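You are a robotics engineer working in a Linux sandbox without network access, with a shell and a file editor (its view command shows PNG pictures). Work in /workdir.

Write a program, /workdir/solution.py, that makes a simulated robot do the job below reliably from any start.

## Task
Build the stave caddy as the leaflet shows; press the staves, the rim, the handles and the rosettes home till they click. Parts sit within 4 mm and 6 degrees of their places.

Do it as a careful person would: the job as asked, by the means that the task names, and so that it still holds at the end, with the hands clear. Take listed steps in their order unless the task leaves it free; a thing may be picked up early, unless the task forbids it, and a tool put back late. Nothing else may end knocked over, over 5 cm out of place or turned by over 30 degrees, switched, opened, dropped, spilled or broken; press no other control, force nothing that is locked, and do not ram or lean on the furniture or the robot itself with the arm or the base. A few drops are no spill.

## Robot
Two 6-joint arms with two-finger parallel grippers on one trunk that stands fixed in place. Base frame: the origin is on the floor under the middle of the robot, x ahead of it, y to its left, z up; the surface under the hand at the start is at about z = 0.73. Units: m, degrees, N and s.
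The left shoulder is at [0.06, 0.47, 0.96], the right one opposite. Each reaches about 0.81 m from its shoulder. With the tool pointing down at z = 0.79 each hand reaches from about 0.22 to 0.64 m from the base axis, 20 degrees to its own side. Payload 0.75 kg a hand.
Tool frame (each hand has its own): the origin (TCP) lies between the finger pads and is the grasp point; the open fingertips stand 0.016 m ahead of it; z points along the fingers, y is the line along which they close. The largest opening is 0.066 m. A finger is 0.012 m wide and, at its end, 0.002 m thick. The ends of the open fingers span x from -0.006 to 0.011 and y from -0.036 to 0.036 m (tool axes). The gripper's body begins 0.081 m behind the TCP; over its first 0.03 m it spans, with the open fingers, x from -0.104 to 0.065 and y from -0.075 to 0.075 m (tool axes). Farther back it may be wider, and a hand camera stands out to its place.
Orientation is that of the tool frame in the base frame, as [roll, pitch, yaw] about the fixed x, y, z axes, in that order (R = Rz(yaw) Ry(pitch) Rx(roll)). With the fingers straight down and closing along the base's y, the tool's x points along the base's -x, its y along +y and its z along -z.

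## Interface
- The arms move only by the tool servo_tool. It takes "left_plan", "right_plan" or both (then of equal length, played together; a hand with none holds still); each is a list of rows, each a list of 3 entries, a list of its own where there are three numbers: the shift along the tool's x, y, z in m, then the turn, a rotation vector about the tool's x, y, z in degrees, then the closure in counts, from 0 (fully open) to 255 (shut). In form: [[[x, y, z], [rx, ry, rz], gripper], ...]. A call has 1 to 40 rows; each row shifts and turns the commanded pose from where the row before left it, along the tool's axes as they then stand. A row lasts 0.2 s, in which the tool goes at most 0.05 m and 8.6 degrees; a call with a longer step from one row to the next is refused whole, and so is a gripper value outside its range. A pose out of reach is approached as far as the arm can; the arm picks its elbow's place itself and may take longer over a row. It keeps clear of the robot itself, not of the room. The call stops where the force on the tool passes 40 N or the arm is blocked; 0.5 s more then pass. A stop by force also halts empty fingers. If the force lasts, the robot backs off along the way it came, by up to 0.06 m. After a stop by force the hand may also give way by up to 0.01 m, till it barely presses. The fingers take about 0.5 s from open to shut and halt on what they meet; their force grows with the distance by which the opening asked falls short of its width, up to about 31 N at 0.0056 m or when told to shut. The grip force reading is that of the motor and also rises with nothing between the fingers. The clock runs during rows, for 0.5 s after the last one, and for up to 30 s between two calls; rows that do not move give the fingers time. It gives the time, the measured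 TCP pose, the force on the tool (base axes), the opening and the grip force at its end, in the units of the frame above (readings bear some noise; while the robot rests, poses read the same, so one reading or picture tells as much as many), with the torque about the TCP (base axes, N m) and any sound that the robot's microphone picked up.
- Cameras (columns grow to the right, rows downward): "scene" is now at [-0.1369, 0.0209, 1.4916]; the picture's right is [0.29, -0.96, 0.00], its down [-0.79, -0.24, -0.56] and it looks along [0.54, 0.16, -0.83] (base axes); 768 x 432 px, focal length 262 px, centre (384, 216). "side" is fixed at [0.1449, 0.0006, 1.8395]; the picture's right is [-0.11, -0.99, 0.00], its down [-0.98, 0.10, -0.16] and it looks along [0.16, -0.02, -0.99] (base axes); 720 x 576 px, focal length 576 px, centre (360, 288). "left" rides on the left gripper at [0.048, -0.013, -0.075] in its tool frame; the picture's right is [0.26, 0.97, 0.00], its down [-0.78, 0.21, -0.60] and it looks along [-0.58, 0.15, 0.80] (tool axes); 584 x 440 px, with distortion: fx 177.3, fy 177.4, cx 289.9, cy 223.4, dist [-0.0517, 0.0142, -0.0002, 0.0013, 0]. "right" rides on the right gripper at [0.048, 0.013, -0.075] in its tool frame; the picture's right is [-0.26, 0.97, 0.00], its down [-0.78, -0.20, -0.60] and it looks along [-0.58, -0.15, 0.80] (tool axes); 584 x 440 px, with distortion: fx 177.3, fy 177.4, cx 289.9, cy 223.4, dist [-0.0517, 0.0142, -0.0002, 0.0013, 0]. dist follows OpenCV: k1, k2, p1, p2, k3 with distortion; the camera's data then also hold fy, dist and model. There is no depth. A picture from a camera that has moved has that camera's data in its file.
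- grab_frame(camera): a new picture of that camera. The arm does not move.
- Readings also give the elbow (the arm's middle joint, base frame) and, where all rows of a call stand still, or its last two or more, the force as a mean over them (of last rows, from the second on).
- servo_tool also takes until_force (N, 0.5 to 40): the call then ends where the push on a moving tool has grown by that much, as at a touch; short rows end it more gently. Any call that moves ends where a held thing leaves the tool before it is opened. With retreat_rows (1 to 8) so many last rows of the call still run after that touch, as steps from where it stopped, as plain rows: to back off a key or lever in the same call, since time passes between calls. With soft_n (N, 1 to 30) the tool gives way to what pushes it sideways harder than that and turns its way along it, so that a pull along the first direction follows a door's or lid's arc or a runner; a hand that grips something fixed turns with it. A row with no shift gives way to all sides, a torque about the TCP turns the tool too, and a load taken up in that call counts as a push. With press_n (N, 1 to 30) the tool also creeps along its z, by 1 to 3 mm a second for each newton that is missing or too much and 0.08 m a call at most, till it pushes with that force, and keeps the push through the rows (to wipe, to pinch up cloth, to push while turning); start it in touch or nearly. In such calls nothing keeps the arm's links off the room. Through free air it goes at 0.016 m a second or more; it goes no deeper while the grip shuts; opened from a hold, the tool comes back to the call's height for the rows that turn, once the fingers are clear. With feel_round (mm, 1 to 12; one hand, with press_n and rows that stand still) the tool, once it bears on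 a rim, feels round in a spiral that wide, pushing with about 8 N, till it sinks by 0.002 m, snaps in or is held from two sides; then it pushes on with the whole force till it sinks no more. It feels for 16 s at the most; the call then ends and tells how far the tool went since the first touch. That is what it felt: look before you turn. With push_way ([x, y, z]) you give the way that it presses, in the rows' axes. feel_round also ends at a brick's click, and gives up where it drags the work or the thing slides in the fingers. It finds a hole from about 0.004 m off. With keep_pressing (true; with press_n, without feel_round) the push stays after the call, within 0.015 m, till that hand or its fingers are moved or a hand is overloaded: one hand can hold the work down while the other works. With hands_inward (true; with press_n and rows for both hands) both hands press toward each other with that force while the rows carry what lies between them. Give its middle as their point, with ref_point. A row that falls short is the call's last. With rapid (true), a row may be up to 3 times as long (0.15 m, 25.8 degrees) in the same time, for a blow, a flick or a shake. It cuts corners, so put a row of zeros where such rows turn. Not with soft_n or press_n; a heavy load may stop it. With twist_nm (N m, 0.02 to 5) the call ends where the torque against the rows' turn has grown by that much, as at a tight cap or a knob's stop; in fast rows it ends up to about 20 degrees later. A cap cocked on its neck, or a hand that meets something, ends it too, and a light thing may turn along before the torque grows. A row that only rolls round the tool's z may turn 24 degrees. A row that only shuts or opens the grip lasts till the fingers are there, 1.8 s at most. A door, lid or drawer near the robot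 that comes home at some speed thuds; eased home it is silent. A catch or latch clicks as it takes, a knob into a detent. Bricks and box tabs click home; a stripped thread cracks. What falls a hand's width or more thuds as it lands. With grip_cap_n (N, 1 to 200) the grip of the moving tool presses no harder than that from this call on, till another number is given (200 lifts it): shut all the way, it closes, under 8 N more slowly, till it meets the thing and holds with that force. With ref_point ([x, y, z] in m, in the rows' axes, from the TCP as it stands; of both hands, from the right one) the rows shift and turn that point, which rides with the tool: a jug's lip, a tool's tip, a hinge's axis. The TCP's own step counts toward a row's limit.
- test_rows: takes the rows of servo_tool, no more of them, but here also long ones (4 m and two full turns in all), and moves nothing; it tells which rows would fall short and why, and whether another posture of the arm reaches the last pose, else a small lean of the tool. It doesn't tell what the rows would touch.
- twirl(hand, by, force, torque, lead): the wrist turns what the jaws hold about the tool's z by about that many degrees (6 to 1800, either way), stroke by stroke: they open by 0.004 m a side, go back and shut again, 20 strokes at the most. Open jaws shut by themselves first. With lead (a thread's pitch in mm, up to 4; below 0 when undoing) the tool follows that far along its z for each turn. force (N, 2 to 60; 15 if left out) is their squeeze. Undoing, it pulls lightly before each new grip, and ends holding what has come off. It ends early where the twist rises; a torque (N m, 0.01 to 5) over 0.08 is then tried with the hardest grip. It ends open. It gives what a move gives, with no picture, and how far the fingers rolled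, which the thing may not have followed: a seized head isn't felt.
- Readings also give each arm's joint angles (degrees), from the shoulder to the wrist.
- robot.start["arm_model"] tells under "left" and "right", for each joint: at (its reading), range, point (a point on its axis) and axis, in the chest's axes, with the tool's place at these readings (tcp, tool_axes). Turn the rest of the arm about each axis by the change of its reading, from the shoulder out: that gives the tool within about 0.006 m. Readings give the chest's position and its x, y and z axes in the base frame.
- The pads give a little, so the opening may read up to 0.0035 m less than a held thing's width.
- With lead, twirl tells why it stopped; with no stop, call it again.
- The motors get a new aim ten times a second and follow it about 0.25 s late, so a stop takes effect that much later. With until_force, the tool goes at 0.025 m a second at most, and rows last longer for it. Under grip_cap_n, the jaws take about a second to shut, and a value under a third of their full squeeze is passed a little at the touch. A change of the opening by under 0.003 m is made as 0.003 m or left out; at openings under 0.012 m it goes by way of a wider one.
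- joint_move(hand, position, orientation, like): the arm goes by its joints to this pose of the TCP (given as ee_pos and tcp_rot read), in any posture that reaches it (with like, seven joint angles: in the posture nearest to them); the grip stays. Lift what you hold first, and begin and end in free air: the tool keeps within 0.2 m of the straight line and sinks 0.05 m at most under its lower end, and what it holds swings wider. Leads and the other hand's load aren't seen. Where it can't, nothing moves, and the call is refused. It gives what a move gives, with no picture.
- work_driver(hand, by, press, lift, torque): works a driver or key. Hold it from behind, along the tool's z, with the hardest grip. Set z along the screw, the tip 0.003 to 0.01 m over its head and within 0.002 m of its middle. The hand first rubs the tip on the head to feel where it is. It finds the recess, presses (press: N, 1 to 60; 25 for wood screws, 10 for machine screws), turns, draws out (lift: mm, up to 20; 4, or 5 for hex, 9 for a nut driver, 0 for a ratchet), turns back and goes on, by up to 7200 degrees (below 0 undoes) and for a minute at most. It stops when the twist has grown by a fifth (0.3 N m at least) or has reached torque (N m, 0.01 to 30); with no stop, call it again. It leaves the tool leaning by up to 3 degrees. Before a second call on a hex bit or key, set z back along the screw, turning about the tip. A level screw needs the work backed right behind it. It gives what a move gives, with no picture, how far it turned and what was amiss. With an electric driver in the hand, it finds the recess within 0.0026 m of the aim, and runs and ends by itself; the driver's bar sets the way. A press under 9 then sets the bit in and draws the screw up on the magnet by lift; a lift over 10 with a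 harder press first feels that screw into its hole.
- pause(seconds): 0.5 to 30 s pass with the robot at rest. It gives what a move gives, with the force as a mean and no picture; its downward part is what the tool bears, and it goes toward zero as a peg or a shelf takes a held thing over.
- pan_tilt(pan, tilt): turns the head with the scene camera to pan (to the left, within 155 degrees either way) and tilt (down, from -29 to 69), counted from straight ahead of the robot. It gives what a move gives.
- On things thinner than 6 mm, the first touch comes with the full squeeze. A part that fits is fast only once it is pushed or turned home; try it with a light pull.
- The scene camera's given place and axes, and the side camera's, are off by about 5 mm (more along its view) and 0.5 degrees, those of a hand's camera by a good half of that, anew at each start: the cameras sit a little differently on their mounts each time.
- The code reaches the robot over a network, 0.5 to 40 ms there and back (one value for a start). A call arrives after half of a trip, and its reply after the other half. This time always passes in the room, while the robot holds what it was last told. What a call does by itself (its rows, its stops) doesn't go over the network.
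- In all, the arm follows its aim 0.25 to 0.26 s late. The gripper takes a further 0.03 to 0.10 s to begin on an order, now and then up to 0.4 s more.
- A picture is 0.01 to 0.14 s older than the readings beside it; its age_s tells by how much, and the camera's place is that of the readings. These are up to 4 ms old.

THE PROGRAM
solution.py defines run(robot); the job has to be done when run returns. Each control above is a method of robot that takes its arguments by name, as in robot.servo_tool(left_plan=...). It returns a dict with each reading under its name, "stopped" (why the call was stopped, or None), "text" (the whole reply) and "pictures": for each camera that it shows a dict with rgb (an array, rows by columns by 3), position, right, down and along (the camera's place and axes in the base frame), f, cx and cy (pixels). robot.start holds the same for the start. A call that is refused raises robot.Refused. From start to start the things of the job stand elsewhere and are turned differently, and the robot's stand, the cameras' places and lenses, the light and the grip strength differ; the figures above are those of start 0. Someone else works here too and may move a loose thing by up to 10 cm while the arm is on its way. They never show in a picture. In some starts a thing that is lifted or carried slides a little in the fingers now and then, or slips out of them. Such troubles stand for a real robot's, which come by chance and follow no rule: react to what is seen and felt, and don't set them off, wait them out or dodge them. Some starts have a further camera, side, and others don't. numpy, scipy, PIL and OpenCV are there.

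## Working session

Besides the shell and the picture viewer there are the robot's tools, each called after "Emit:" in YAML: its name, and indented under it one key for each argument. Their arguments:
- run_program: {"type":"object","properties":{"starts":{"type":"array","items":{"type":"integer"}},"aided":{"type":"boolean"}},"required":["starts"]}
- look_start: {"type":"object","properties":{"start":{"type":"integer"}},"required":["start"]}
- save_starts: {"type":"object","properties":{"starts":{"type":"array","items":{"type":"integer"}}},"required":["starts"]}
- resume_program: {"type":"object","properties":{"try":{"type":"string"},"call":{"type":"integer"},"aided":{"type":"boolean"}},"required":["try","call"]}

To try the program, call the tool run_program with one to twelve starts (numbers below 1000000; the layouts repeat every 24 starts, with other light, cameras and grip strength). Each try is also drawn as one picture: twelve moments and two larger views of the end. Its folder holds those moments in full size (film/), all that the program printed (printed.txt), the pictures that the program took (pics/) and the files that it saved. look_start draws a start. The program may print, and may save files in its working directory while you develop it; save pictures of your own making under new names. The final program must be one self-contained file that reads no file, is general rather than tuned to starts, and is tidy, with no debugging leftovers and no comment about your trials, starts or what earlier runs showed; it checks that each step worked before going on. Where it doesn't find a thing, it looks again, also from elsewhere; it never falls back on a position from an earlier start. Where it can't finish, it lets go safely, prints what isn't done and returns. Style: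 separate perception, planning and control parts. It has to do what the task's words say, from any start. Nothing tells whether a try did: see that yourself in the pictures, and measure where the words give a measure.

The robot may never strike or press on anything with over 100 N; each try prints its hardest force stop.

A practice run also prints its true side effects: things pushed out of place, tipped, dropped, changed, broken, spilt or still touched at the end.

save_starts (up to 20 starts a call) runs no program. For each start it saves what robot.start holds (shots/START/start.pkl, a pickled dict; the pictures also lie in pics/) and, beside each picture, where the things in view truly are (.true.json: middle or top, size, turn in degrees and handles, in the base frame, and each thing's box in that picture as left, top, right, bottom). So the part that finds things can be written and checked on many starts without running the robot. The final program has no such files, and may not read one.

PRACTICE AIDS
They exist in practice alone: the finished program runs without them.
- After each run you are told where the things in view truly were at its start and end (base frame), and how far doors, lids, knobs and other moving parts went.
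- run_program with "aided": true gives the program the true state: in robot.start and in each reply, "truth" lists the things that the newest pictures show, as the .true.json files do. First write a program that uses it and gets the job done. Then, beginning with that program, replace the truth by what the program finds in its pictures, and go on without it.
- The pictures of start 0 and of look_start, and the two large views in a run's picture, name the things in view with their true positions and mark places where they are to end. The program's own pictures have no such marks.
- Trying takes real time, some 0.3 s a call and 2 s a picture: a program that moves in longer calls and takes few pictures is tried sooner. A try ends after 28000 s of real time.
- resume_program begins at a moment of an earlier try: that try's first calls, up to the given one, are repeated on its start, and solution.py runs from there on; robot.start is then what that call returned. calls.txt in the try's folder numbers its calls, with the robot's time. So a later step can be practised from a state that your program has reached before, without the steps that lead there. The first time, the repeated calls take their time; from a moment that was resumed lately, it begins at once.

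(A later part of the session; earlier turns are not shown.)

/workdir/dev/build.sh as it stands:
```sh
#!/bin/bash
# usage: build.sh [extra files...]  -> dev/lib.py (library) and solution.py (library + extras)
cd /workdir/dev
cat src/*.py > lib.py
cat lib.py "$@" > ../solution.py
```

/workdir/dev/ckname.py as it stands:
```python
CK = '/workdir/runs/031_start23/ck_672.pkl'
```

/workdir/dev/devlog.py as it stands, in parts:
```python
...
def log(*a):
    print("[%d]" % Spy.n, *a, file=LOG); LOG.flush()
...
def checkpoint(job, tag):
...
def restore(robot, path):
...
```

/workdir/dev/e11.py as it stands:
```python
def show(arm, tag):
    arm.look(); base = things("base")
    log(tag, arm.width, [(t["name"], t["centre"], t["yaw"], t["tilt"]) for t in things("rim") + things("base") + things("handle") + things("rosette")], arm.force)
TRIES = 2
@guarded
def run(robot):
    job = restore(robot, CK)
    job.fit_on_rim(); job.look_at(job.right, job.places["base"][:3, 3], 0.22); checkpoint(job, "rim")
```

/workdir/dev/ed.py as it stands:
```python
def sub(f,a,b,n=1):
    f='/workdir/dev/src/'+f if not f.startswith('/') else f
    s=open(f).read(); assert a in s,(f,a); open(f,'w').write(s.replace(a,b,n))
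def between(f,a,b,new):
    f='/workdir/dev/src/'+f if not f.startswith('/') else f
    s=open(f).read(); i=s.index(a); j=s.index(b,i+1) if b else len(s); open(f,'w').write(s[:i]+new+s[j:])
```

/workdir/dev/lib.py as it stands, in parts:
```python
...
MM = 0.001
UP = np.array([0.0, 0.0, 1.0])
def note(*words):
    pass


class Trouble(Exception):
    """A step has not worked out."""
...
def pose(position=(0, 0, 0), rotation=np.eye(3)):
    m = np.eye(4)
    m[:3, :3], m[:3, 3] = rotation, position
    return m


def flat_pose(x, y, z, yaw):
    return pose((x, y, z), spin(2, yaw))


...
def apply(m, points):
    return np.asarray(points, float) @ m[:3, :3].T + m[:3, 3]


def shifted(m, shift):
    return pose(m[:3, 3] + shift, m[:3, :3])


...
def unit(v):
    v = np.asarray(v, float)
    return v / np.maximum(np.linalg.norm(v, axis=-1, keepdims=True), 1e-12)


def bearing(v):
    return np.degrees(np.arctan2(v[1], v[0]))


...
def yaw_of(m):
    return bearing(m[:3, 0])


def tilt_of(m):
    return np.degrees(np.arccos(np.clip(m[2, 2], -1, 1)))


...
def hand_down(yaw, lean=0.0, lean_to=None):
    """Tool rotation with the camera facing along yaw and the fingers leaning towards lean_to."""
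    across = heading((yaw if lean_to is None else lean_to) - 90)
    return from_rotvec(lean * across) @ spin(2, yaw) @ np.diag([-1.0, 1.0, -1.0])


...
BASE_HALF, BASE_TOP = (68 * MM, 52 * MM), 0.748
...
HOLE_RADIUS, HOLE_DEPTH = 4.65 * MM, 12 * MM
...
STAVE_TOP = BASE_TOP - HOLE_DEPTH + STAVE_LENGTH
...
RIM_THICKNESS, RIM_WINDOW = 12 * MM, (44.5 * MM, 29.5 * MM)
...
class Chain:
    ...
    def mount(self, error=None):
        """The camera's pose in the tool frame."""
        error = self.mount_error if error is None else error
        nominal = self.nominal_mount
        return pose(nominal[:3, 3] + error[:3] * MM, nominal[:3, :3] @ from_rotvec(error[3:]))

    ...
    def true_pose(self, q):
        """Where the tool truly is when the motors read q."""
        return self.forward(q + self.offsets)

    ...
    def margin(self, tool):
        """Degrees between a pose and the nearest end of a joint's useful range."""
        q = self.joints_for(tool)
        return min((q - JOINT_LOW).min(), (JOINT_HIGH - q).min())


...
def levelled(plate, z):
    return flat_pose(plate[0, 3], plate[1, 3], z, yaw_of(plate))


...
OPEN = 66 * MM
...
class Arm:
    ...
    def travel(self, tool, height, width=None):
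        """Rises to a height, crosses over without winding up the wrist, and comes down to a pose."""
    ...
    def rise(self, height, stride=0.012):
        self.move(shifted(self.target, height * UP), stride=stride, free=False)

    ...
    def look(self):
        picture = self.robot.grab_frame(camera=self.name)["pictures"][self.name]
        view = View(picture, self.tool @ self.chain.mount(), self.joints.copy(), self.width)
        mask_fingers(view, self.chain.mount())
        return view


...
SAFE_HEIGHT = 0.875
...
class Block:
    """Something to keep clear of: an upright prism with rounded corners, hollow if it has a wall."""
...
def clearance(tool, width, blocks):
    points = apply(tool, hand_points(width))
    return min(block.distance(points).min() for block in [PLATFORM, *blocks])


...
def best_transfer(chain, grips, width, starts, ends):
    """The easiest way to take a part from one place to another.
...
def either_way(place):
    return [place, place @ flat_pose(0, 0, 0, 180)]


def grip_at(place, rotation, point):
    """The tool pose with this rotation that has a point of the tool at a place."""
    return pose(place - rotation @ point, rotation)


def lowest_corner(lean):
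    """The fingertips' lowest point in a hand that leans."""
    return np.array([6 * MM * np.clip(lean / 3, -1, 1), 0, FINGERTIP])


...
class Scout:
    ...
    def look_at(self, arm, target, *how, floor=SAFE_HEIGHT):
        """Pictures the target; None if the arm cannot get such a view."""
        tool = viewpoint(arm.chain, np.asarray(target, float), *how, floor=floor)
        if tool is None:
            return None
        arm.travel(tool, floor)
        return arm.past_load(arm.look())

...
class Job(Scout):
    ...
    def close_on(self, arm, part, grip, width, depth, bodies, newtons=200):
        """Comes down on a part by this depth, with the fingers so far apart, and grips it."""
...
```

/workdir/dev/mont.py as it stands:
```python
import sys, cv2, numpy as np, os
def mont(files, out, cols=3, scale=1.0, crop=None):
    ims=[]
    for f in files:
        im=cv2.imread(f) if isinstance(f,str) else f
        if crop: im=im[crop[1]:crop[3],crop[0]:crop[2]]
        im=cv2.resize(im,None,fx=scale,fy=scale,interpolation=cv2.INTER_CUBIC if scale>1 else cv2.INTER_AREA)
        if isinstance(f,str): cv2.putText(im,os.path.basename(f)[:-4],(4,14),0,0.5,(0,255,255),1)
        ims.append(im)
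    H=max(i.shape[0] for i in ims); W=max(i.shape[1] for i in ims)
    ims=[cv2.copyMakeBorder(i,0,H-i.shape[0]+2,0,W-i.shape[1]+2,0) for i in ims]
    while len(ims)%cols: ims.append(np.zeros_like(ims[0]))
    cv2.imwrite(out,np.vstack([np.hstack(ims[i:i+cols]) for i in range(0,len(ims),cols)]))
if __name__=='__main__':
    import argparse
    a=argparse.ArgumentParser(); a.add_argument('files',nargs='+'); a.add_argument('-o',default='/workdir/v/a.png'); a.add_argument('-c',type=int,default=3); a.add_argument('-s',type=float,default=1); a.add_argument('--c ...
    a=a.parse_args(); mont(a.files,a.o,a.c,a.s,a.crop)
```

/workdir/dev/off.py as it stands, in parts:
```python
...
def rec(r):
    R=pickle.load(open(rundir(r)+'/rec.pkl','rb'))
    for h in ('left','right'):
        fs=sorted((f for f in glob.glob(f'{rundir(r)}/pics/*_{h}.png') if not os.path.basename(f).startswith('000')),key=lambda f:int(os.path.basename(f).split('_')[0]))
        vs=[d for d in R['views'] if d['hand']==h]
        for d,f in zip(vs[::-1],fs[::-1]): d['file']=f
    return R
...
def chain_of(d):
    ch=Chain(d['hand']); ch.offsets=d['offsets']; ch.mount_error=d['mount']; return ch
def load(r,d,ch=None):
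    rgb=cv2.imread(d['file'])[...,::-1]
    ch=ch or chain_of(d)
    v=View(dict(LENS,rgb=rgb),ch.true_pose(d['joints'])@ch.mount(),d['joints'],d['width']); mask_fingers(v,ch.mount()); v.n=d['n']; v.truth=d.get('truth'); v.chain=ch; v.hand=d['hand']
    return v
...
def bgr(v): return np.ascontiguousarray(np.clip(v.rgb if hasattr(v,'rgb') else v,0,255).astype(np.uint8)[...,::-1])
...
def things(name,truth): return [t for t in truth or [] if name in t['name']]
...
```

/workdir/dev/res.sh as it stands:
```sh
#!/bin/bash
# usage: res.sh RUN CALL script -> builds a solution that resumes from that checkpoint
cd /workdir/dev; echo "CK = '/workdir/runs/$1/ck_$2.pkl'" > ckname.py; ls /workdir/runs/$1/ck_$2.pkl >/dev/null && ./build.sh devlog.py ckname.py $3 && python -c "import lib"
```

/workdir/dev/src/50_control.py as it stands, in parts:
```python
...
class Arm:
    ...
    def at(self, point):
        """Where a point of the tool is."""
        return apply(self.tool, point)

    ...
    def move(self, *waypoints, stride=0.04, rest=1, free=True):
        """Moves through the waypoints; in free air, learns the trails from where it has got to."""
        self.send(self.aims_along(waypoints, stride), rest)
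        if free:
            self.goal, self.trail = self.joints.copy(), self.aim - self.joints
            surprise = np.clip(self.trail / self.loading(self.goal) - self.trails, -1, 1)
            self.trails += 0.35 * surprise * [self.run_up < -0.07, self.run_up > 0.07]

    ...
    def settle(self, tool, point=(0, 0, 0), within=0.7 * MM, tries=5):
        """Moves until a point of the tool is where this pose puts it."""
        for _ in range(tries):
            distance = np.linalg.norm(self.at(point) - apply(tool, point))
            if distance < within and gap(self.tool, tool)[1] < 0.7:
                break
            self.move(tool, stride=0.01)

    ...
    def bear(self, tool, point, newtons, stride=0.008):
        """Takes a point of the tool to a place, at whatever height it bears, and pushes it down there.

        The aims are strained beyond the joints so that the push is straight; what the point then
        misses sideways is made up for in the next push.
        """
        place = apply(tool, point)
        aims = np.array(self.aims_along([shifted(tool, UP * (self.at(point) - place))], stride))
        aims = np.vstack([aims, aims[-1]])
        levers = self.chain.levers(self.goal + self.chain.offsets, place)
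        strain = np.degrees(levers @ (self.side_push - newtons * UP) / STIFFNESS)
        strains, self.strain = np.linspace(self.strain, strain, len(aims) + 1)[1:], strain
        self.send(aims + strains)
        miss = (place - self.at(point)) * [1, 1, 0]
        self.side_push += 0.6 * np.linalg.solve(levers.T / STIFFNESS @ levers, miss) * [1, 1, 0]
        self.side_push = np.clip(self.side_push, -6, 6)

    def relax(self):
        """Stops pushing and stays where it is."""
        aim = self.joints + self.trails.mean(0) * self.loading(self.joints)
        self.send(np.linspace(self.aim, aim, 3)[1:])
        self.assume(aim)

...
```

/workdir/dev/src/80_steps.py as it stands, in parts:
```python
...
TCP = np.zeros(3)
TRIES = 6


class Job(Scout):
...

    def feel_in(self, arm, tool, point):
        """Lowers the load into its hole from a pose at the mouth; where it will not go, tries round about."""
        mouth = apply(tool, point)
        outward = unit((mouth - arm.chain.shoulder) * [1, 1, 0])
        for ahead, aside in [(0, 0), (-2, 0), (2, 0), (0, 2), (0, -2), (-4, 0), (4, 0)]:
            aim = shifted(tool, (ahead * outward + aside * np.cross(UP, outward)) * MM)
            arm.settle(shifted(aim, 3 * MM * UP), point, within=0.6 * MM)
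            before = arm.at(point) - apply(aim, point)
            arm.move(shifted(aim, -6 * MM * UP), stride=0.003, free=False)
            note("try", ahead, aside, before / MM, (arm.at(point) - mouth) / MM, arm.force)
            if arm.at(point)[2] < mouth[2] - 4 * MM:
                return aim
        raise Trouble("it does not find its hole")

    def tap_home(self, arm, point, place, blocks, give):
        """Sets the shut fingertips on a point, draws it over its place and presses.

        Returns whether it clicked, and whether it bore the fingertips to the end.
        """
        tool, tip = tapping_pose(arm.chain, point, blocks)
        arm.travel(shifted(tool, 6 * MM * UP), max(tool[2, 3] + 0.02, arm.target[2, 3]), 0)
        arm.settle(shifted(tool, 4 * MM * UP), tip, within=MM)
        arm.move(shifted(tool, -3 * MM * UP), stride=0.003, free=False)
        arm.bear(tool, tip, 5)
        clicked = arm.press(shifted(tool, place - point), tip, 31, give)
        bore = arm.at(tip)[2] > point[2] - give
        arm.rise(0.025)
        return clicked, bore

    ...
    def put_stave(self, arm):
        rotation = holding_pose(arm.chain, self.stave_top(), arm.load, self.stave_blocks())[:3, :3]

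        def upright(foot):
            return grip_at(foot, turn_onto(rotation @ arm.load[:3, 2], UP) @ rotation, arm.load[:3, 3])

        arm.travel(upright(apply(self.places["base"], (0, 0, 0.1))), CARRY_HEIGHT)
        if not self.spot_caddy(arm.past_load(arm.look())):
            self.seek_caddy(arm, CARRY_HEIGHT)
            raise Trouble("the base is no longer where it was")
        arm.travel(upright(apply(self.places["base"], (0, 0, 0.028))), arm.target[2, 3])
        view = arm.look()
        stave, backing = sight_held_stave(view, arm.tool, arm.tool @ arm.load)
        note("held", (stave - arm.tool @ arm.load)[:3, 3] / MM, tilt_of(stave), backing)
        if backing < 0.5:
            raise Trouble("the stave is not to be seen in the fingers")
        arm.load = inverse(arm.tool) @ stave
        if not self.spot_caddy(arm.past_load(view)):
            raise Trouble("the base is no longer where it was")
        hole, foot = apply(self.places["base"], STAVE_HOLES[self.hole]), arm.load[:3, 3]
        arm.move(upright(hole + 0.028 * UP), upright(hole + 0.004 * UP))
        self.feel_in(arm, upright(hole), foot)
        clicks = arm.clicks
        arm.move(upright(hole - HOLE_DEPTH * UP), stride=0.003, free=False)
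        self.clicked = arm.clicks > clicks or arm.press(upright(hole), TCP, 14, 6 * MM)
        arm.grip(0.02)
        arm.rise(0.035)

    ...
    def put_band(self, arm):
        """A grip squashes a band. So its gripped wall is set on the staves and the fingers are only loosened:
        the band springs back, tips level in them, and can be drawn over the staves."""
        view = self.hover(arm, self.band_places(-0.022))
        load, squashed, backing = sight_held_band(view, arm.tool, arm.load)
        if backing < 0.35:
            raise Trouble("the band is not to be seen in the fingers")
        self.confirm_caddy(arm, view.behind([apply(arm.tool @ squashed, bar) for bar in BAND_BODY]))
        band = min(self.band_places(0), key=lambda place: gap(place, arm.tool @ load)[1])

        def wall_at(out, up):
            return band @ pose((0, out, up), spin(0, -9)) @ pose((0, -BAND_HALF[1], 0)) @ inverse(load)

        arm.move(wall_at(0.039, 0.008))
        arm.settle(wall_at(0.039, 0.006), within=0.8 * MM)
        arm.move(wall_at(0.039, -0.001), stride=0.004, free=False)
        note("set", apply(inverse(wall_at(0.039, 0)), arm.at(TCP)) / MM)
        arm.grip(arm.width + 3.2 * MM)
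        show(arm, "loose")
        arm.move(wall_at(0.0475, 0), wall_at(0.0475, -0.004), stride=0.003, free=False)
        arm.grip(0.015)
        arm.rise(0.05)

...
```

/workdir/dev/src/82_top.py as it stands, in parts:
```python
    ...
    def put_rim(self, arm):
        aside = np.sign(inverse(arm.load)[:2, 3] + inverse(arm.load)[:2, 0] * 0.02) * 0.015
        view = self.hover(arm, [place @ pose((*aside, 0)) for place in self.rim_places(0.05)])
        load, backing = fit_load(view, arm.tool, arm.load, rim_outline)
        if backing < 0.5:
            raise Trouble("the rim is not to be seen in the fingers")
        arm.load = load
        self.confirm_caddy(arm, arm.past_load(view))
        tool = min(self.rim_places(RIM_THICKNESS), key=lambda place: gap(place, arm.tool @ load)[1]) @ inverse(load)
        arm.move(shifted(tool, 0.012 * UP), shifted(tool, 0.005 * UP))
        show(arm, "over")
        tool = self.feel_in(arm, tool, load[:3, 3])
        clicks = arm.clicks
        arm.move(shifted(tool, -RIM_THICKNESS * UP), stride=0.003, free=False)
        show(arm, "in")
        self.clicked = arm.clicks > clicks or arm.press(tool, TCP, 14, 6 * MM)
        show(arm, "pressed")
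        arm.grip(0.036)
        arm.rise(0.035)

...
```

```bash
cd /workdir/runs; sed -n '/^\[548\]/,/^\[600\]/p' 035_start11/log.txt | cut -c1-130 | head -30;  grep -E '^\[(5[5-9][0-9]|600)\]' 035_start11/log.txt | cut -c1-130 | head -30; grep -E '^\[(52[0-9]|5[345][0-9])\]' 035_start5/log.txt | cut -c1-130; cd ../dev; python -c "
from off import *
R=rec('035_start11')
for c in R['calls']:
    r=c[3]
    if 'time_s' in r and 553<c[0]<593: print(c[0],r['left_ee_pos'],r['left_tcp_rot'],r['left_width'],r['left_finger_force'])
ims=[]
for d in R['views']:
    if d['n'] in (557,561,563,565,567,569,571,575,585,590): 
        im=bgr(load('035_start11',d))[:345]; cv2.putText(im,str(d['n']),(4,14),0,0.5,(0,255,255),1); ims.append(im)
print([d['n'] for d in R['views'] if 550<d['n']<600])
"
```

```text
[565] band grip [228.01 378.09 737.83] 0.329 0.691 8.0 [-17.34  48.    21.36]
[567] band again [-0.42 -1.02 -0.85] 0.936
[573] closed 0.006 [ 0.34 -0.8   0.07]
[576] held band [ 9.45  0.33  6.25 -6.68 -0.43] [0.32 0.38]
[576] caddy [ 17.52 118.84] 8.677 [0.17 0.18 0.1  0.07 0.14] [0.   0.   0.16 0.42 0.   0.   0.   0.18 0.85 0.1 ]
[578] caddy [-0.3   0.68] -2.407 [0.21 0.07 0.04 0.16] [0.   0.   0.   0.34 0.   0.55 0.   0.09 0.   0.15]
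[580] caddy [-2.1  -1.03] -2.088 [0.21 0.06 0.  ] [0.43 0.   0.   0.21 0.02 0.   0.   0.06 0.15 0.44]
[582] caddy [-0.77 -0.99] -0.432 [0.19 0.01 0.1  0.15 0.08] [0.07 0.25 0.4  0.   0.06 0.   0.42 0.   0.14 0.  ]
[584] caddy [-85.17 -34.71] -84.332 [0.14 0.16] [0.   0.   0.39 0.23 0.14 0.09 0.35 0.   0.   0.09]
[586] caddy [-0.09 -1.66] -0.806 [0.26 0.07 0.23 0.18] [0.17 0.21 0.39 0.19 0.15 0.36 0.2  0.18 0.43 0.34]
[588] caddy [ 23.73 -32.77] 13.161 [0.15 0.67 0.67 0.   0.19] [0.4  0.79 0.81 0.76 0.45 0.66 0.76 0.59 0.   0.7 ]
[588] TROUBLE the base is no longer where it was
[591]    >> stopped in row 17 (left hand): the held thing left the tool; the commanded pose is now the measured one
[591] TROUBLE the left arm was stopped: stopped in row 17 (left hand): the held thing left the tool; the commanded pose is now the
[596] caddy [-0.66 -0.11] -0.157 [0.75] [0.69 0.94 0.64 0.55 0.88 0.86 0.72 0.86 0.75 0.59]
[596] band on [ 3.42 -1.76  4.5 ] 4.103 0.602 black 0.354
[600] TRUTH False False [([0.328, -0.058, 0.757], 7.0, 0)]
[520] TRUTH True True [([0.365, -0.019, 0.757], -11.0, 0)]
[520] checkpoint band
[524] band grip [396.94 390.52 737.71] 0.017 0.957 0.0 [-18.   48.   21.1]
[526] band again [-0.2  -0.32  0.37] 0.971
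[529] closed 0.0 [ 0.27  3.96 -8.7 ]
[529] TROUBLE it is not in the fingers
[534] caddy [ 0.32 -0.04] -0.085 [0.81] [0.94 0.71 0.73 0.68 0.92 0.95 0.82 0.91 0.79 0.68]
[534] band on [ 2.51 -2.16  5.3 ] 2.869 0.584 black 0.408
[538] TRUTH False False [([0.365, -0.019, 0.757], -11.0, 0)]
[548] band grip [381.36 353.52 737.7 ] 0.217 0.963 0.0 [-18.   48.   21.1]
[550] band again [ 0.03 -0.61  0.17] 0.967
[553] closed 0.006 [-0.03 -0.47  1.4 ]
[556] held band [-0.49 -1.68  1.77 -0.11  0.99] [0.69 0.67]
[556] caddy [-0.56  0.46] 0.134 [0.78] [0.72 0.15 0.   0.75 0.71 0.   0.   0.77 0.9  0.64]
554 [0.5257, 0.2742, 0.9686] [-179.2, 0.2, 127.0] 0.0655 0.1
556 [0.4422, 0.3923, 0.9712] [-179.4, -0.4, -169.2] 0.0655 0.0
558 [0.4452, 0.1758, 0.968] [-179.1, -0.5, 141.6] 0.0655 0.1
560 [0.4472, 0.2711, 0.9714] [-179.3, 0.3, 122.6] 0.0655 0.0
562 [0.3466, 0.2246, 0.9716] [-179.1, -0.4, 161.9] 0.0655 0.0
564 [0.2524, 0.3656, 0.8908] [-179.5, 0.3, 126.5] 0.0655 0.0
566 [0.2546, 0.3295, 0.8325] [179.5, 8.3, 10.6] 0.0406 0.0
568 [0.2546, 0.33, 0.7753] [180.0, 8.3, 11.0] 0.0216 0.1
569 [0.2541, 0.3304, 0.7757] [180.0, 8.5, 10.9] 0.0216 0.1
570 [0.2541, 0.3304, 0.7757] [180.0, 8.5, 10.9] 0.0216 0.1
571 [0.2542, 0.3305, 0.7756] [180.0, 8.4, 10.9] 0.0216 0.1
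572 [0.2532, 0.3319, 0.7592] [-179.7, 8.6, 10.8] 0.0216 0.1
573 [0.2527, 0.3325, 0.7585] [-179.8, 8.9, 10.4] 0.0062 4.2
574 [0.2546, 0.3326, 0.7885] [-179.8, 8.3, 11.2] 0.0062 5.1
575 [0.2917, 0.0272, 0.878] [179.8, 7.3, 173.4] 0.0101 3.9
577 [0.3165, 0.0798, 0.9601] [-179.0, 0.1, 93.1] 0.0088 2.2
579 [0.3243, 0.0892, 0.9605] [-179.3, -0.3, 123.5] 0.0088 1.9
581 [0.3105, -0.0161, 0.9679] [-178.9, 3.4, 115.6] 0.0088 1.7
583 [0.3804, -0.0086, 0.9662] [177.0, 6.6, 92.8] 0.0088 2.4
585 [0.3244, 0.077, 0.9692] [-179.1, -0.9, 146.6] 0.0088 1.9
587 [0.294, -0.0744, 0.961] [-179.0, 15.0, 111.9] 0.0088 2.3
589 [0.2935, -0.0736, 0.9608] [-179.0, 14.8, 111.8] 0.0088 1.6
590 [0.2935, -0.0737, 0.9609] [-179.0, 14.8, 111.8] 0.0088 2.3
591 [0.3041, -0.0099, 0.8843] [179.7, 7.0, -173.5] 0.0005 0.0
592 [0.3043, -0.0112, 0.886] [-180.0, 7.0, -173.5] 0.0005 0.1
[551, 553, 555, 557, 559, 561, 563, 565, 567, 576, 578, 580, 582, 584, 586, 588, 596, 598]
```

```bash
cd /workdir/dev; python -c "
from off import *
R=rec('035_start11')
ims=[]
for d in R['views']:
    if d['n'] in (567,576,578,588,596,598): 
        im=bgr(load('035_start11',d))[:345]; cv2.putText(im,str(d['n']),(4,14),0,0.5,(0,255,255),1); ims.append(im)
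        print(d['n'],[(t['centre'],t['yaw'],t['tilt']) for t in things('band',d['truth'])[:2]+things('base',d['truth'])])
mont(ims,'/workdir/v/a.png',3,0.9)
ch=chain_of([d for d in R['views'] if d['n']==576][0])
for x in R['notes']:
    if x[1]==575:
        for q in x[3]: T=ch.true_pose(q); print(T[:3,3]*1000, round(180-tilt_of(T),1), round(yaw_of(T)),q)
"
```

```text
567 [([0.305, -0.025, 0.757], -7.0, 0), ([0.227, 0.376, 0.747], -169.0, 0), ([0.305, -0.024, 0.739], 173.0, 0)]
576 [([0.328, -0.058, 0.756], 6.0, 0), ([0.259, -0.009, 0.835], -18.0, 73), ([0.327, -0.057, 0.739], -174.0, 0)]
578 [([0.328, -0.058, 0.757], 6.0, 0), ([0.274, 0.102, 0.917], -85.0, 75), ([0.327, -0.057, 0.739], -174.0, 0)]
588 [([0.328, -0.058, 0.757], 6.0, 0), ([0.25, -0.078, 0.911], -67.0, 61), ([0.327, -0.057, 0.739], -174.0, 0)]
596 [([0.328, -0.058, 0.757], 7.0, 0), ([0.251, -0.051, 0.765], 17.0, 19), ([0.327, -0.057, 0.739], -174.0, 0)]
598 [([0.328, -0.058, 0.757], 7.0, 0), ([0.251, -0.051, 0.765], 17.0, 19), ([0.327, -0.057, 0.739], -174.0, 0)]
[261.63 330.68 826.75] 6.6 11 [  30.68    2.02  138.47    7.91   44.61 -143.89]
[260.85 331.16 859.54] 6.6 11 [  30.68   -3.73  136.58    7.1    52.19 -142.68]
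[260.03 331.67 892.29] 6.6 11 [  30.68   -8.62  133.95    6.54   59.68 -141.71]
[259.57 316.21 889.02] 6.5 18 [  34.04   -6.49  132.4     6.17   59.28 -131.37]
[261.26 302.03 889.13] 5.9 25 [  36.74   -5.01  130.66    5.67   59.05 -121.08]
[262.96 287.88 889.24] 5.2 33 [  39.22   -3.55  128.89    5.19   58.78 -111.  ]
[264.66 273.75 889.35] 4.5 40 [  41.57   -1.97  126.94    4.6    58.71 -100.99]
[266.36 259.64 889.48] 3.8 47 [ 43.73  -0.42 124.98   4.04  58.58 -91.17]
[268.12 245.48 889.6 ] 3.2 55 [ 45.78   1.24 122.84   3.39  58.63 -81.39]
[269.82 231.4  889.74] 2.4 62 [ 47.65   2.85 120.71   2.78  58.64 -71.81]
[271.52 217.34 889.88] 1.8 69 [ 49.44   4.56 118.41   2.08  58.86 -62.27]
[273.23 203.29 890.03] 1.1 77 [ 51.07   6.21 116.12   1.45  59.   -52.92]
[274.94 189.26 890.18] 0.6 84 [ 52.63   7.96 113.67   0.73  59.33 -43.59]
[276.65 175.24 890.34] 0.7 92 [ 54.05   9.66 111.23   0.09  59.59 -34.44]
[278.37 161.23 890.51] 1.3 99 [ 55.41  11.44 108.63  -0.63  60.03 -25.3 ]
[280.09 147.24 890.69] 2.0 106 [ 56.65  13.18 106.05  -1.25  60.38 -16.34]
[281.81 133.25 890.86] 2.7 114 [ 57.85  15.   103.3   -1.97  60.92  -7.39]
[283.54 119.27 891.05] 3.4 121 [ 58.93  16.78 100.57  -2.57  61.36   1.4 ]
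[285.28 105.31 891.24] 4.2 129 [59.98 18.64 97.66 -3.26 61.99 10.18]
[286.43  96.01 891.37] 4.7 134 [60.61 19.85 95.75 -3.63 62.33 15.92]
[287.59  86.7  891.51] 5.2 139 [61.24 21.1  93.76 -4.04 62.74 21.67]
[288.75  77.41 891.64] 5.7 144 [61.86 22.39 91.68 -4.49 63.24 27.42]
[289.91  68.12 891.78] 6.2 149 [62.41 23.65 89.64 -4.83 63.64 33.06]
[291.08  58.83 891.92] 6.7 154 [62.96 24.95 87.51 -5.22 64.11 38.71]
[292.24  49.54 892.06] 7.2 159 [63.51 26.29 85.29 -5.64 64.67 44.36]
[293.4   40.26 892.21] 7.7 164 [64.   27.61 83.09 -5.94 65.13 49.9 ]
[294.57  30.99 892.36] 8.2 169 [64.48 28.97 80.8  -6.3  65.68 55.45]
[295.73  21.72 892.51] 8.8 174 [64.97 30.39 78.4  -6.69 66.32 60.99]
[294.23  24.95 878.92] 8.3 174 [64.97 31.11 79.87 -6.78 64.84 61.21]
```

View /workdir/v/a.png

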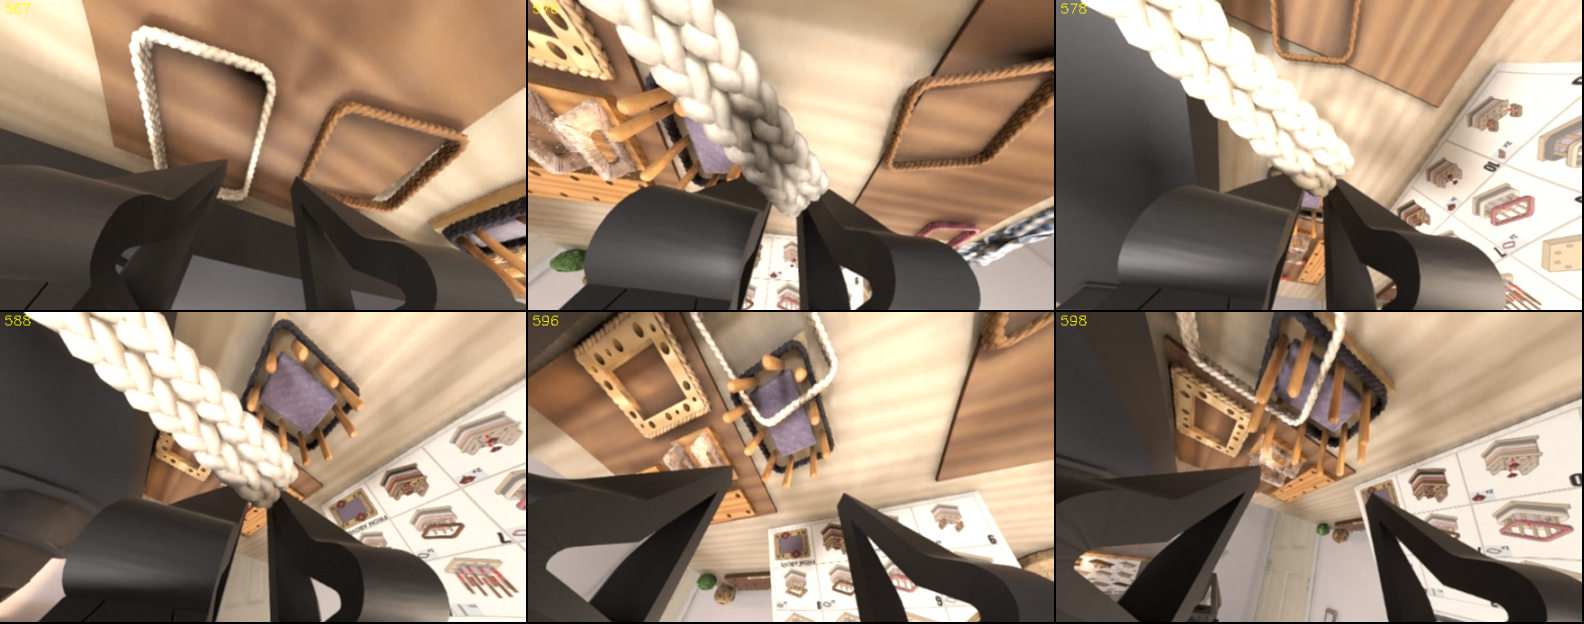

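```bash
cd /workdir/dev; python - <<'EOF'
from ed import *
between('80_steps.py','    def feel_in(','    def tap_home(','''    def feel_in(self, arm, tool, point, depth):
        """Pushes the load into its hole from a pose at the mouth, until it has sunk by depth;
        where it will not go, tries round about. Returns the pose from which it went in."""
        mouth = apply(tool, point)
        outward = unit((mouth - arm.chain.shoulder) * [1, 1, 0])
        for ahead, aside in TRIAL_SHIFTS:
            aim = shifted(tool, (ahead * outward + aside * np.cross(UP, outward)) * MM)
            arm.settle(shifted(aim, 4 * MM * UP), point, within=0.6 * MM)
            before = arm.at(point) - apply(aim, point)
            arm.move(shifted(aim, -3 * MM * UP), stride=0.003, free=False)
            middle = arm.at(point) - mouth
            arm.bear(aim, point, 7)
            note("try", ahead, aside, before / MM, middle / MM, (arm.at(point) - mouth) / MM, arm.force)
            if arm.at(point)[2] < mouth[2] - depth:
                return aim
            arm.relax()
        raise Trouble("it does not find its hole")

''')
sub('80_steps.py','TRIES = 6\n','TRIES = 6\nTRIAL_SHIFTS = [(0, 0), (-2, 0), (2, 0), (0, 2), (0, -2), (-4, 0), (4, 0)]\n')
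sub('80_steps.py','''        self.feel_in(arm, upright(hole), foot)
        clicks = arm.clicks
        arm.move(upright(hole - HOLE_DEPTH * UP), stride=0.003, free=False)
''','''        clicks = arm.clicks
        self.feel_in(arm, upright(hole), foot, 6.5 * MM)
''')
sub('82_top.py','''        tool = self.feel_in(arm, tool, load[:3, 3])
        clicks = arm.clicks
        arm.move(shifted(tool, -RIM_THICKNESS * UP), stride=0.003, free=False)
''','''        clicks = arm.clicks
        tool = self.feel_in(arm, tool, load[:3, 3], 5 * MM)
''')
sub('50_control.py','''        strains, self.strain = np.linspace''','''        if not self.strain.any():
            aims = np.vstack([aims, aims[-1], aims[-1]])
        strains, self.strain = np.linspace''')
sub('80_steps.py','        show(arm, "loose")\n','')
EOF
sed -i 's/^TRIES = 2/TRIES = 1/' e11.py; ls ../runs/035_start5/ck*; ./res.sh 035_start5 636 e11.py
```

```text
../runs/035_start5/ck_109.pkl
../runs/035_start5/ck_132.pkl
../runs/035_start5/ck_175.pkl
../runs/035_start5/ck_216.pkl
../runs/035_start5/ck_286.pkl
../runs/035_start5/ck_312.pkl
../runs/035_start5/ck_335.pkl
../runs/035_start5/ck_376.pkl
../runs/035_start5/ck_422.pkl
../runs/035_start5/ck_466.pkl
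../runs/035_start5/ck_490.pkl
../runs/035_start5/ck_520.pkl
../runs/035_start5/ck_572.pkl
../runs/035_start5/ck_605.pkl
../runs/035_start5/ck_635.pkl
../runs/035_start5/ck_636.pkl
```

Emit:
resume_program:
  try: "035_start5"
  call: 636
  aided: true

```text
start 5: the program ran to its end; ended at 1144 s after 51 calls; force stops 0; side effects: none; picture: runs/036_start5/film.png
truly, at the start (base frame, m): drilled caddy base middle [0.561, -0.003, 0.739], turned -110.0 degrees; lining pad middle [0.371, -0.382, 0.745], turned -24.0 degrees; plaited band middle [0.579, 0.173, 0.747], turned 85.0 degrees; plaited band middle [0.395, 0.389, 0.747], turned -89.0 degrees; plaited band middle [0.546, 0.363, 0.747], turned -111.0 degrees; plaited band middle [0.376, 0.197, 0.747], turned -136.0 degrees; wooden stave middle [0.575, -0.175, 0.786], turned -90.0 degrees; wooden stave middle [0.575, -0.225, 0.786], turned -90.0 degrees; wooden stave middle [0.575, -0.275, 0.786], turned -90.0 degrees; wooden stave middle [0.575, -0.325, 0.786], turned -90.0 degrees; wooden stave middle [0.575, -0.375, 0.786], turned -90.0 degrees; wooden stave middle [0.62, -0.175, 0.786], turned -90.0 degrees; wooden stave middle [0.62, -0.225, 0.786], turned -90.0 degrees; wooden stave middle [0.62, -0.275, 0.786], turned -90.0 degrees; wooden stave middle [0.62, -0.325, 0.786], turned -90.0 degrees; wooden stave middle [0.62, -0.375, 0.786], turned -90.0 degrees
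truly, at the end (base frame, m): drilled caddy base middle [0.363, -0.019, 0.739], turned 169.0 degrees; lining pad middle [0.363, -0.017, 0.755], turned -11.0 degrees; plaited band middle [0.364, -0.019, 0.757], turned -11.0 degrees; plaited band middle [0.363, -0.018, 0.775], turned -12.0 degrees; plaited band middle [0.362, -0.02, 0.793], turned 168.0 degrees; plaited band middle [0.361, -0.02, 0.811], turned 168.0 degrees; wooden stave middle [0.405, 0.012, 0.784], turned -64.0 degrees; wooden stave middle [0.419, -0.012, 0.784], turned -29.0 degrees; wooden stave middle [0.37, 0.019, 0.784], turned -49.0 degrees; wooden stave middle [0.335, 0.026, 0.784], turned -45.0 degrees; wooden stave middle [0.412, -0.047, 0.784], turned -56.0 degrees; wooden stave middle [0.313, 0.01, 0.784], turned -50.0 degrees; wooden stave middle [0.391, -0.063, 0.784], turned -56.0 degrees; wooden stave middle [0.355, -0.056, 0.784], turned -49.0 degrees; wooden stave middle [0.306, -0.026, 0.784], turned -44.0 degrees; wooden stave middle [0.32, -0.049, 0.784], turned -22.0 degrees
```

```bash
cd /workdir/runs/036_start5; cut -c1-200 log.txt; cd /workdir/dev; python -c "
from off import *
R=rec('036_start5')
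ims=[]
for d in R['views'][2:]:
    im=bgr(load('036_start5',d))[:345]; cv2.putText(im,str(d['n']),(4,14),0,0.5,(0,255,255),1); ims.append(im)
mont(ims[-6:],'/workdir/v/a.png',3,0.9)"
```

```text
[638] rim grip [ 383.61 -202.79  749.94] 0.94 0.0 [ 0.  40.5  7.6]
[640] rim again [-0.03 -0.18 -0.48] 0.206 0.989
[643] closed 0.022 [-1.24 -0.25 -0.51]
[646] load [-0.08 -0.95 -0.75 -0.31  0.3  -0.06] [0.88 0.88]
[646] caddy [-0.18  1.99] -0.339 [0.88] [0.   0.   0.8  0.   0.   0.86 0.93 0.   0.   0.94]
[648] over 0.022 [('drilled caddy base', [0.364, -0.018, 0.739], 169.0, 0)] [-0.1  0.4  0.2]
[654] try 0 0 [-0.24 -0.23  3.52] [ 0.87 -0.4  -2.18] [ 0.49 -1.64 -4.06] [2.6 4.2 0.5]
[659] try -2 0 [-0.2   0.18  3.94] [-0.85 -1.83 -2.11] [-0.52 -2.15 -2.21] [1.1 4.9 1.7]
[667] try 2 0 [0.23 1.1  5.28] [2.09 2.96 0.03] [ 1.54  0.09 -0.61] [0.7 2.4 0.3]
[675] try 0 2 [0.04 0.46 4.52] [-1.07 -1.   -4.59] [ -1.24  -1.95 -11.51] [2.6 4.1 5.6]
[676] in 0.022 [('drilled caddy base', [0.363, -0.019, 0.739], 169.0, 0)] [2.6 4.1 5.6]
[677] press 4 [  0.87  -2.1  -11.1 ] [-2.2 -4.6  6.6] 0
[678] press 7 [  0.97  -1.9  -11.2 ] [-1.8 -4.2 10.4] 0
[679]    >> heard: snap
[679] press 10 [  0.82  -1.79 -14.16] [-0.7 -3.8 13.7] 1
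[681] pressed 0.022 [('drilled caddy base', [0.363, -0.019, 0.739], 169.0, 0)] [-1.4 -1.5  1.1]
[685] rim on [-0.97 -1.01  0.26] 0.084 0.987 True
[687] checkpoint rim
```

View /workdir/v/a.png

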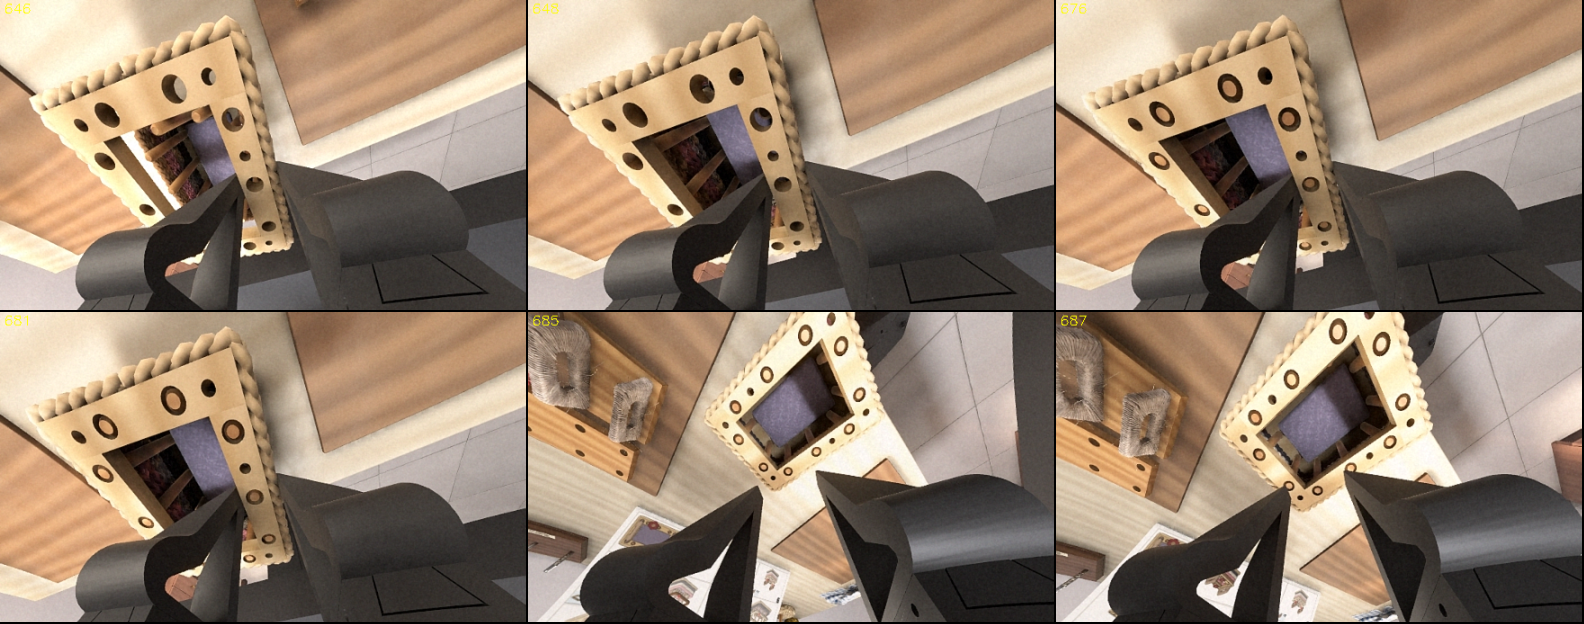

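```bash
cd /workdir/dev; python -c "
from off import *
for r in ('008_start0','008_start9','008_start17'):
    R=rec(r); print(r,[(d['n'],d['hand'][0]) for d in R['views']][-12:])
R=rec('008_start9'); ims=[]
for d in [d for d in R['views'] if d['hand']=='right'][-6:]:
    im=cv2.imread(d['file'])[:345]; cv2.putText(im,str(d['n']),(4,14),0,0.5,(0,255,255),1); ims.append(im)
mont(ims,'/workdir/v/a.png',3,0.9)
"; ls /workdir/v | head -40
```

```text
008_start0 [(47, 'l'), (49, 'l'), (51, 'l'), (53, 'l'), (55, 'l'), (57, 'l'), (60, 'r'), (62, 'r'), (64, 'r'), (66, 'r'), (68, 'r'), (70, 'r')]
008_start9 [(49, 'l'), (51, 'l'), (53, 'l'), (55, 'l'), (57, 'l'), (59, 'l'), (62, 'r'), (64, 'r'), (66, 'r'), (68, 'r'), (70, 'r'), (72, 'r')]
008_start17 [(49, 'l'), (51, 'l'), (53, 'l'), (55, 'l'), (57, 'l'), (59, 'l'), (62, 'r'), (64, 'r'), (66, 'r'), (68, 'r'), (70, 'r'), (72, 'r')]
a.png
b.png
```

View /workdir/v/a.png

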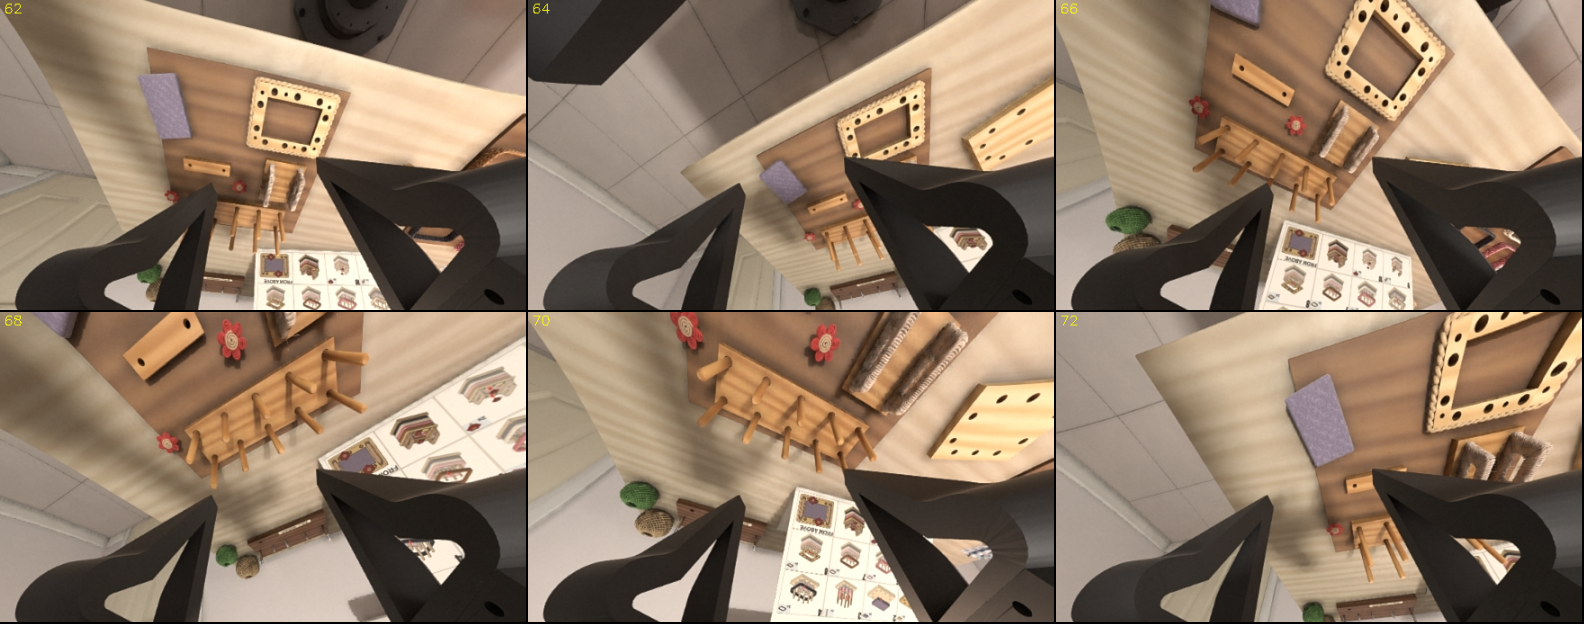

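```bash
cd /workdir/dev; cat > e14.py <<'EOF'
def watch(job, c, d=0.13):
    arm = job.left
    out = bearing(c - arm.chain.shoulder)
    for lean in range(90, 0, -3):
        R = hand_down(out, lean); T = pose(c - d * R @ unit([-0.1, 0, 1]) - R @ arm.chain.mount()[:3, 3], R)
        T = pose(c - 0.085 * R[:, 2] , R)
        if arm.chain.margin(T) > 0 and clearance(T, OPEN, [Block(job.places["base"], BASE_HALF, 0.835), Block(pose(), (2, 2), 0.76)]) > 0.01: break
    log("observer lean", lean, T[:3, 3])
    arm.travel(T, 0.93, OPEN); arm.look()
@guarded
def run(robot):
    job = restore(robot, CK); arm = job.right
    rack = job.places["rack"]
    H = rack @ flat_pose(-0.103, 0.110, 0.010, 0)
    for how in ((0.16, 0, 0), (0.16, 50, 20), (0.16, -50, 20), (0.16, 0, 40)):
        job.look_at(arm, H[:3, 3] + 0.02 * UP, *how, floor=0.83)
    grips = [(grip_at(np.array([0, 0, 3]) * MM, hand_down(0, lean), lowest_corner(lean)), abs(lean) / 100) for lean in range(-32, 41, 8)]
    base = levelled(job.places["base"], STAVE_TOP)
    seat = max((base @ flat_pose(x, 0, 0, 90) for x in (0.054, -0.054)), key=lambda p: p[0, 3])
    easy, grip, H, seat = best_transfer(arm.chain, grips, 0.024, (either_way(H), [], 0.06), (either_way(seat), [], 0.03))
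    log("handle", easy, H[:3, 3], yaw_of(H), grip[:3, 3], 180 - tilt_of(grip), seat[:3, 3], yaw_of(seat))
    arm.travel(shifted(H @ grip, 0.06 * UP), SAFE_HEIGHT, 0.03); arm.look()
    job.close_on(arm, H, grip, 0.03, 0.045, [])
    arm.look(); arm.rise(0.03); arm.look()
    arm.travel(shifted(seat @ grip, 0.06 * UP), 0.92); arm.look()
    watch(job, seat[:3, 3] + 0.05 * UP)
    arm.move(shifted(seat @ grip, 0.018 * UP)); arm.settle(shifted(seat @ grip, 0.016 * UP)); arm.look(); job.left.look()
    job.H, job.seat, job.grip = H, seat, grip
    checkpoint(job, "handle held")
EOF
./res.sh 036_start5 687 e14.py
```

```text
(no output)
```

Emit:
resume_program:
  try: "036_start5"
  call: 687
  aided: true

```text
start 5: the program ran to its end; ended at 1189 s after 30 calls; force stops 0; side effects: sb handle0 is still touched; picture: runs/037_start5/film.png
truly, at the start (base frame, m): drilled caddy base middle [0.561, -0.003, 0.739], turned -110.0 degrees; lining pad middle [0.371, -0.382, 0.745], turned -24.0 degrees; plaited band middle [0.579, 0.173, 0.747], turned 85.0 degrees; plaited band middle [0.395, 0.389, 0.747], turned -89.0 degrees; plaited band middle [0.546, 0.363, 0.747], turned -111.0 degrees; plaited band middle [0.376, 0.197, 0.747], turned -136.0 degrees; wooden stave middle [0.575, -0.175, 0.786], turned -90.0 degrees; wooden stave middle [0.575, -0.225, 0.786], turned -90.0 degrees; wooden stave middle [0.575, -0.275, 0.786], turned -90.0 degrees; wooden stave middle [0.575, -0.325, 0.786], turned -90.0 degrees; wooden stave middle [0.575, -0.375, 0.786], turned -90.0 degrees; wooden stave middle [0.62, -0.175, 0.786], turned -90.0 degrees; wooden stave middle [0.62, -0.225, 0.786], turned -90.0 degrees; wooden stave middle [0.62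, -0.275, 0.786], turned -90.0 degrees; wooden stave middle [0.62, -0.325, 0.786], turned -90.0 degrees; wooden stave middle [0.62, -0.375, 0.786], turned -90.0 degrees
truly, at the end (base frame, m): drilled caddy base middle [0.363, -0.019, 0.739], turned 169.0 degrees; lining pad middle [0.363, -0.017, 0.755], turned -11.0 degrees; plaited band middle [0.364, -0.019, 0.757], turned -11.0 degrees; plaited band middle [0.363, -0.018, 0.775], turned -12.0 degrees; plaited band middle [0.362, -0.02, 0.793], turned 168.0 degrees; plaited band middle [0.361, -0.02, 0.811], turned 168.0 degrees; wooden stave middle [0.405, 0.012, 0.784], turned -64.0 degrees; wooden stave middle [0.419, -0.012, 0.784], turned -29.0 degrees; wooden stave middle [0.37, 0.019, 0.784], turned -49.0 degrees; wooden stave middle [0.335, 0.026, 0.784], turned -45.0 degrees; wooden stave middle [0.412, -0.047, 0.784], turned -56.0 degrees; wooden stave middle [0.313, 0.01, 0.784], turned -50.0 degrees; wooden stave middle [0.391, -0.063, 0.784], turned -56.0 degrees; wooden stave middle [0.355, -0.056, 0.784], turned -49.0 degrees; wooden stave middle [0.306, -0.026, 0.784], turned -44.0 degrees; wooden stave middle [0.32, -0.049, 0.784], turned -22.0 degrees
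```

```bash
cd /workdir/runs/037_start5; cut -c1-200 log.txt; cd /workdir/dev; cat > views.py <<'EOF'
# usage: views.py RUN [n ...|-k] [c=3] [s=0.9]
from off import *
import sys
r=sys.argv[1]; opt=dict(a.split('=') for a in sys.argv[2:] if '=' in a); ns=[int(a) for a in sys.argv[2:] if '=' not in a]
V=rec(r)['views']
V=V[ns[0]:] if ns and ns[0]<0 else [d for d in V if not ns or d['n'] in ns]
ims=[]
for d in V:
    im=cv2.imread(d['file'])[:int(opt.get('h',345))].copy(); cv2.putText(im,'%d %s'%(d['n'],d['hand'][0]),(4,14),0,0.5,(0,255,255),1); ims.append(im)
mont(ims,'/workdir/v/a.png',int(opt.get('c',3)),float(opt.get('s',0.9)))
EOF
python views.py 037_start5
```

```text
[695] handle 0.9809170612252994 [ 0.5  -0.16  0.75] -0.225 [0.   0.   0.02] 0.0 [ 0.42 -0.03  0.83] 78.31747359579303
[702] closed 0.006 [ 0.54  0.53 -0.92]
[707] observer lean 48 [0.38 0.02 0.94]
[717] checkpoint handle held
```

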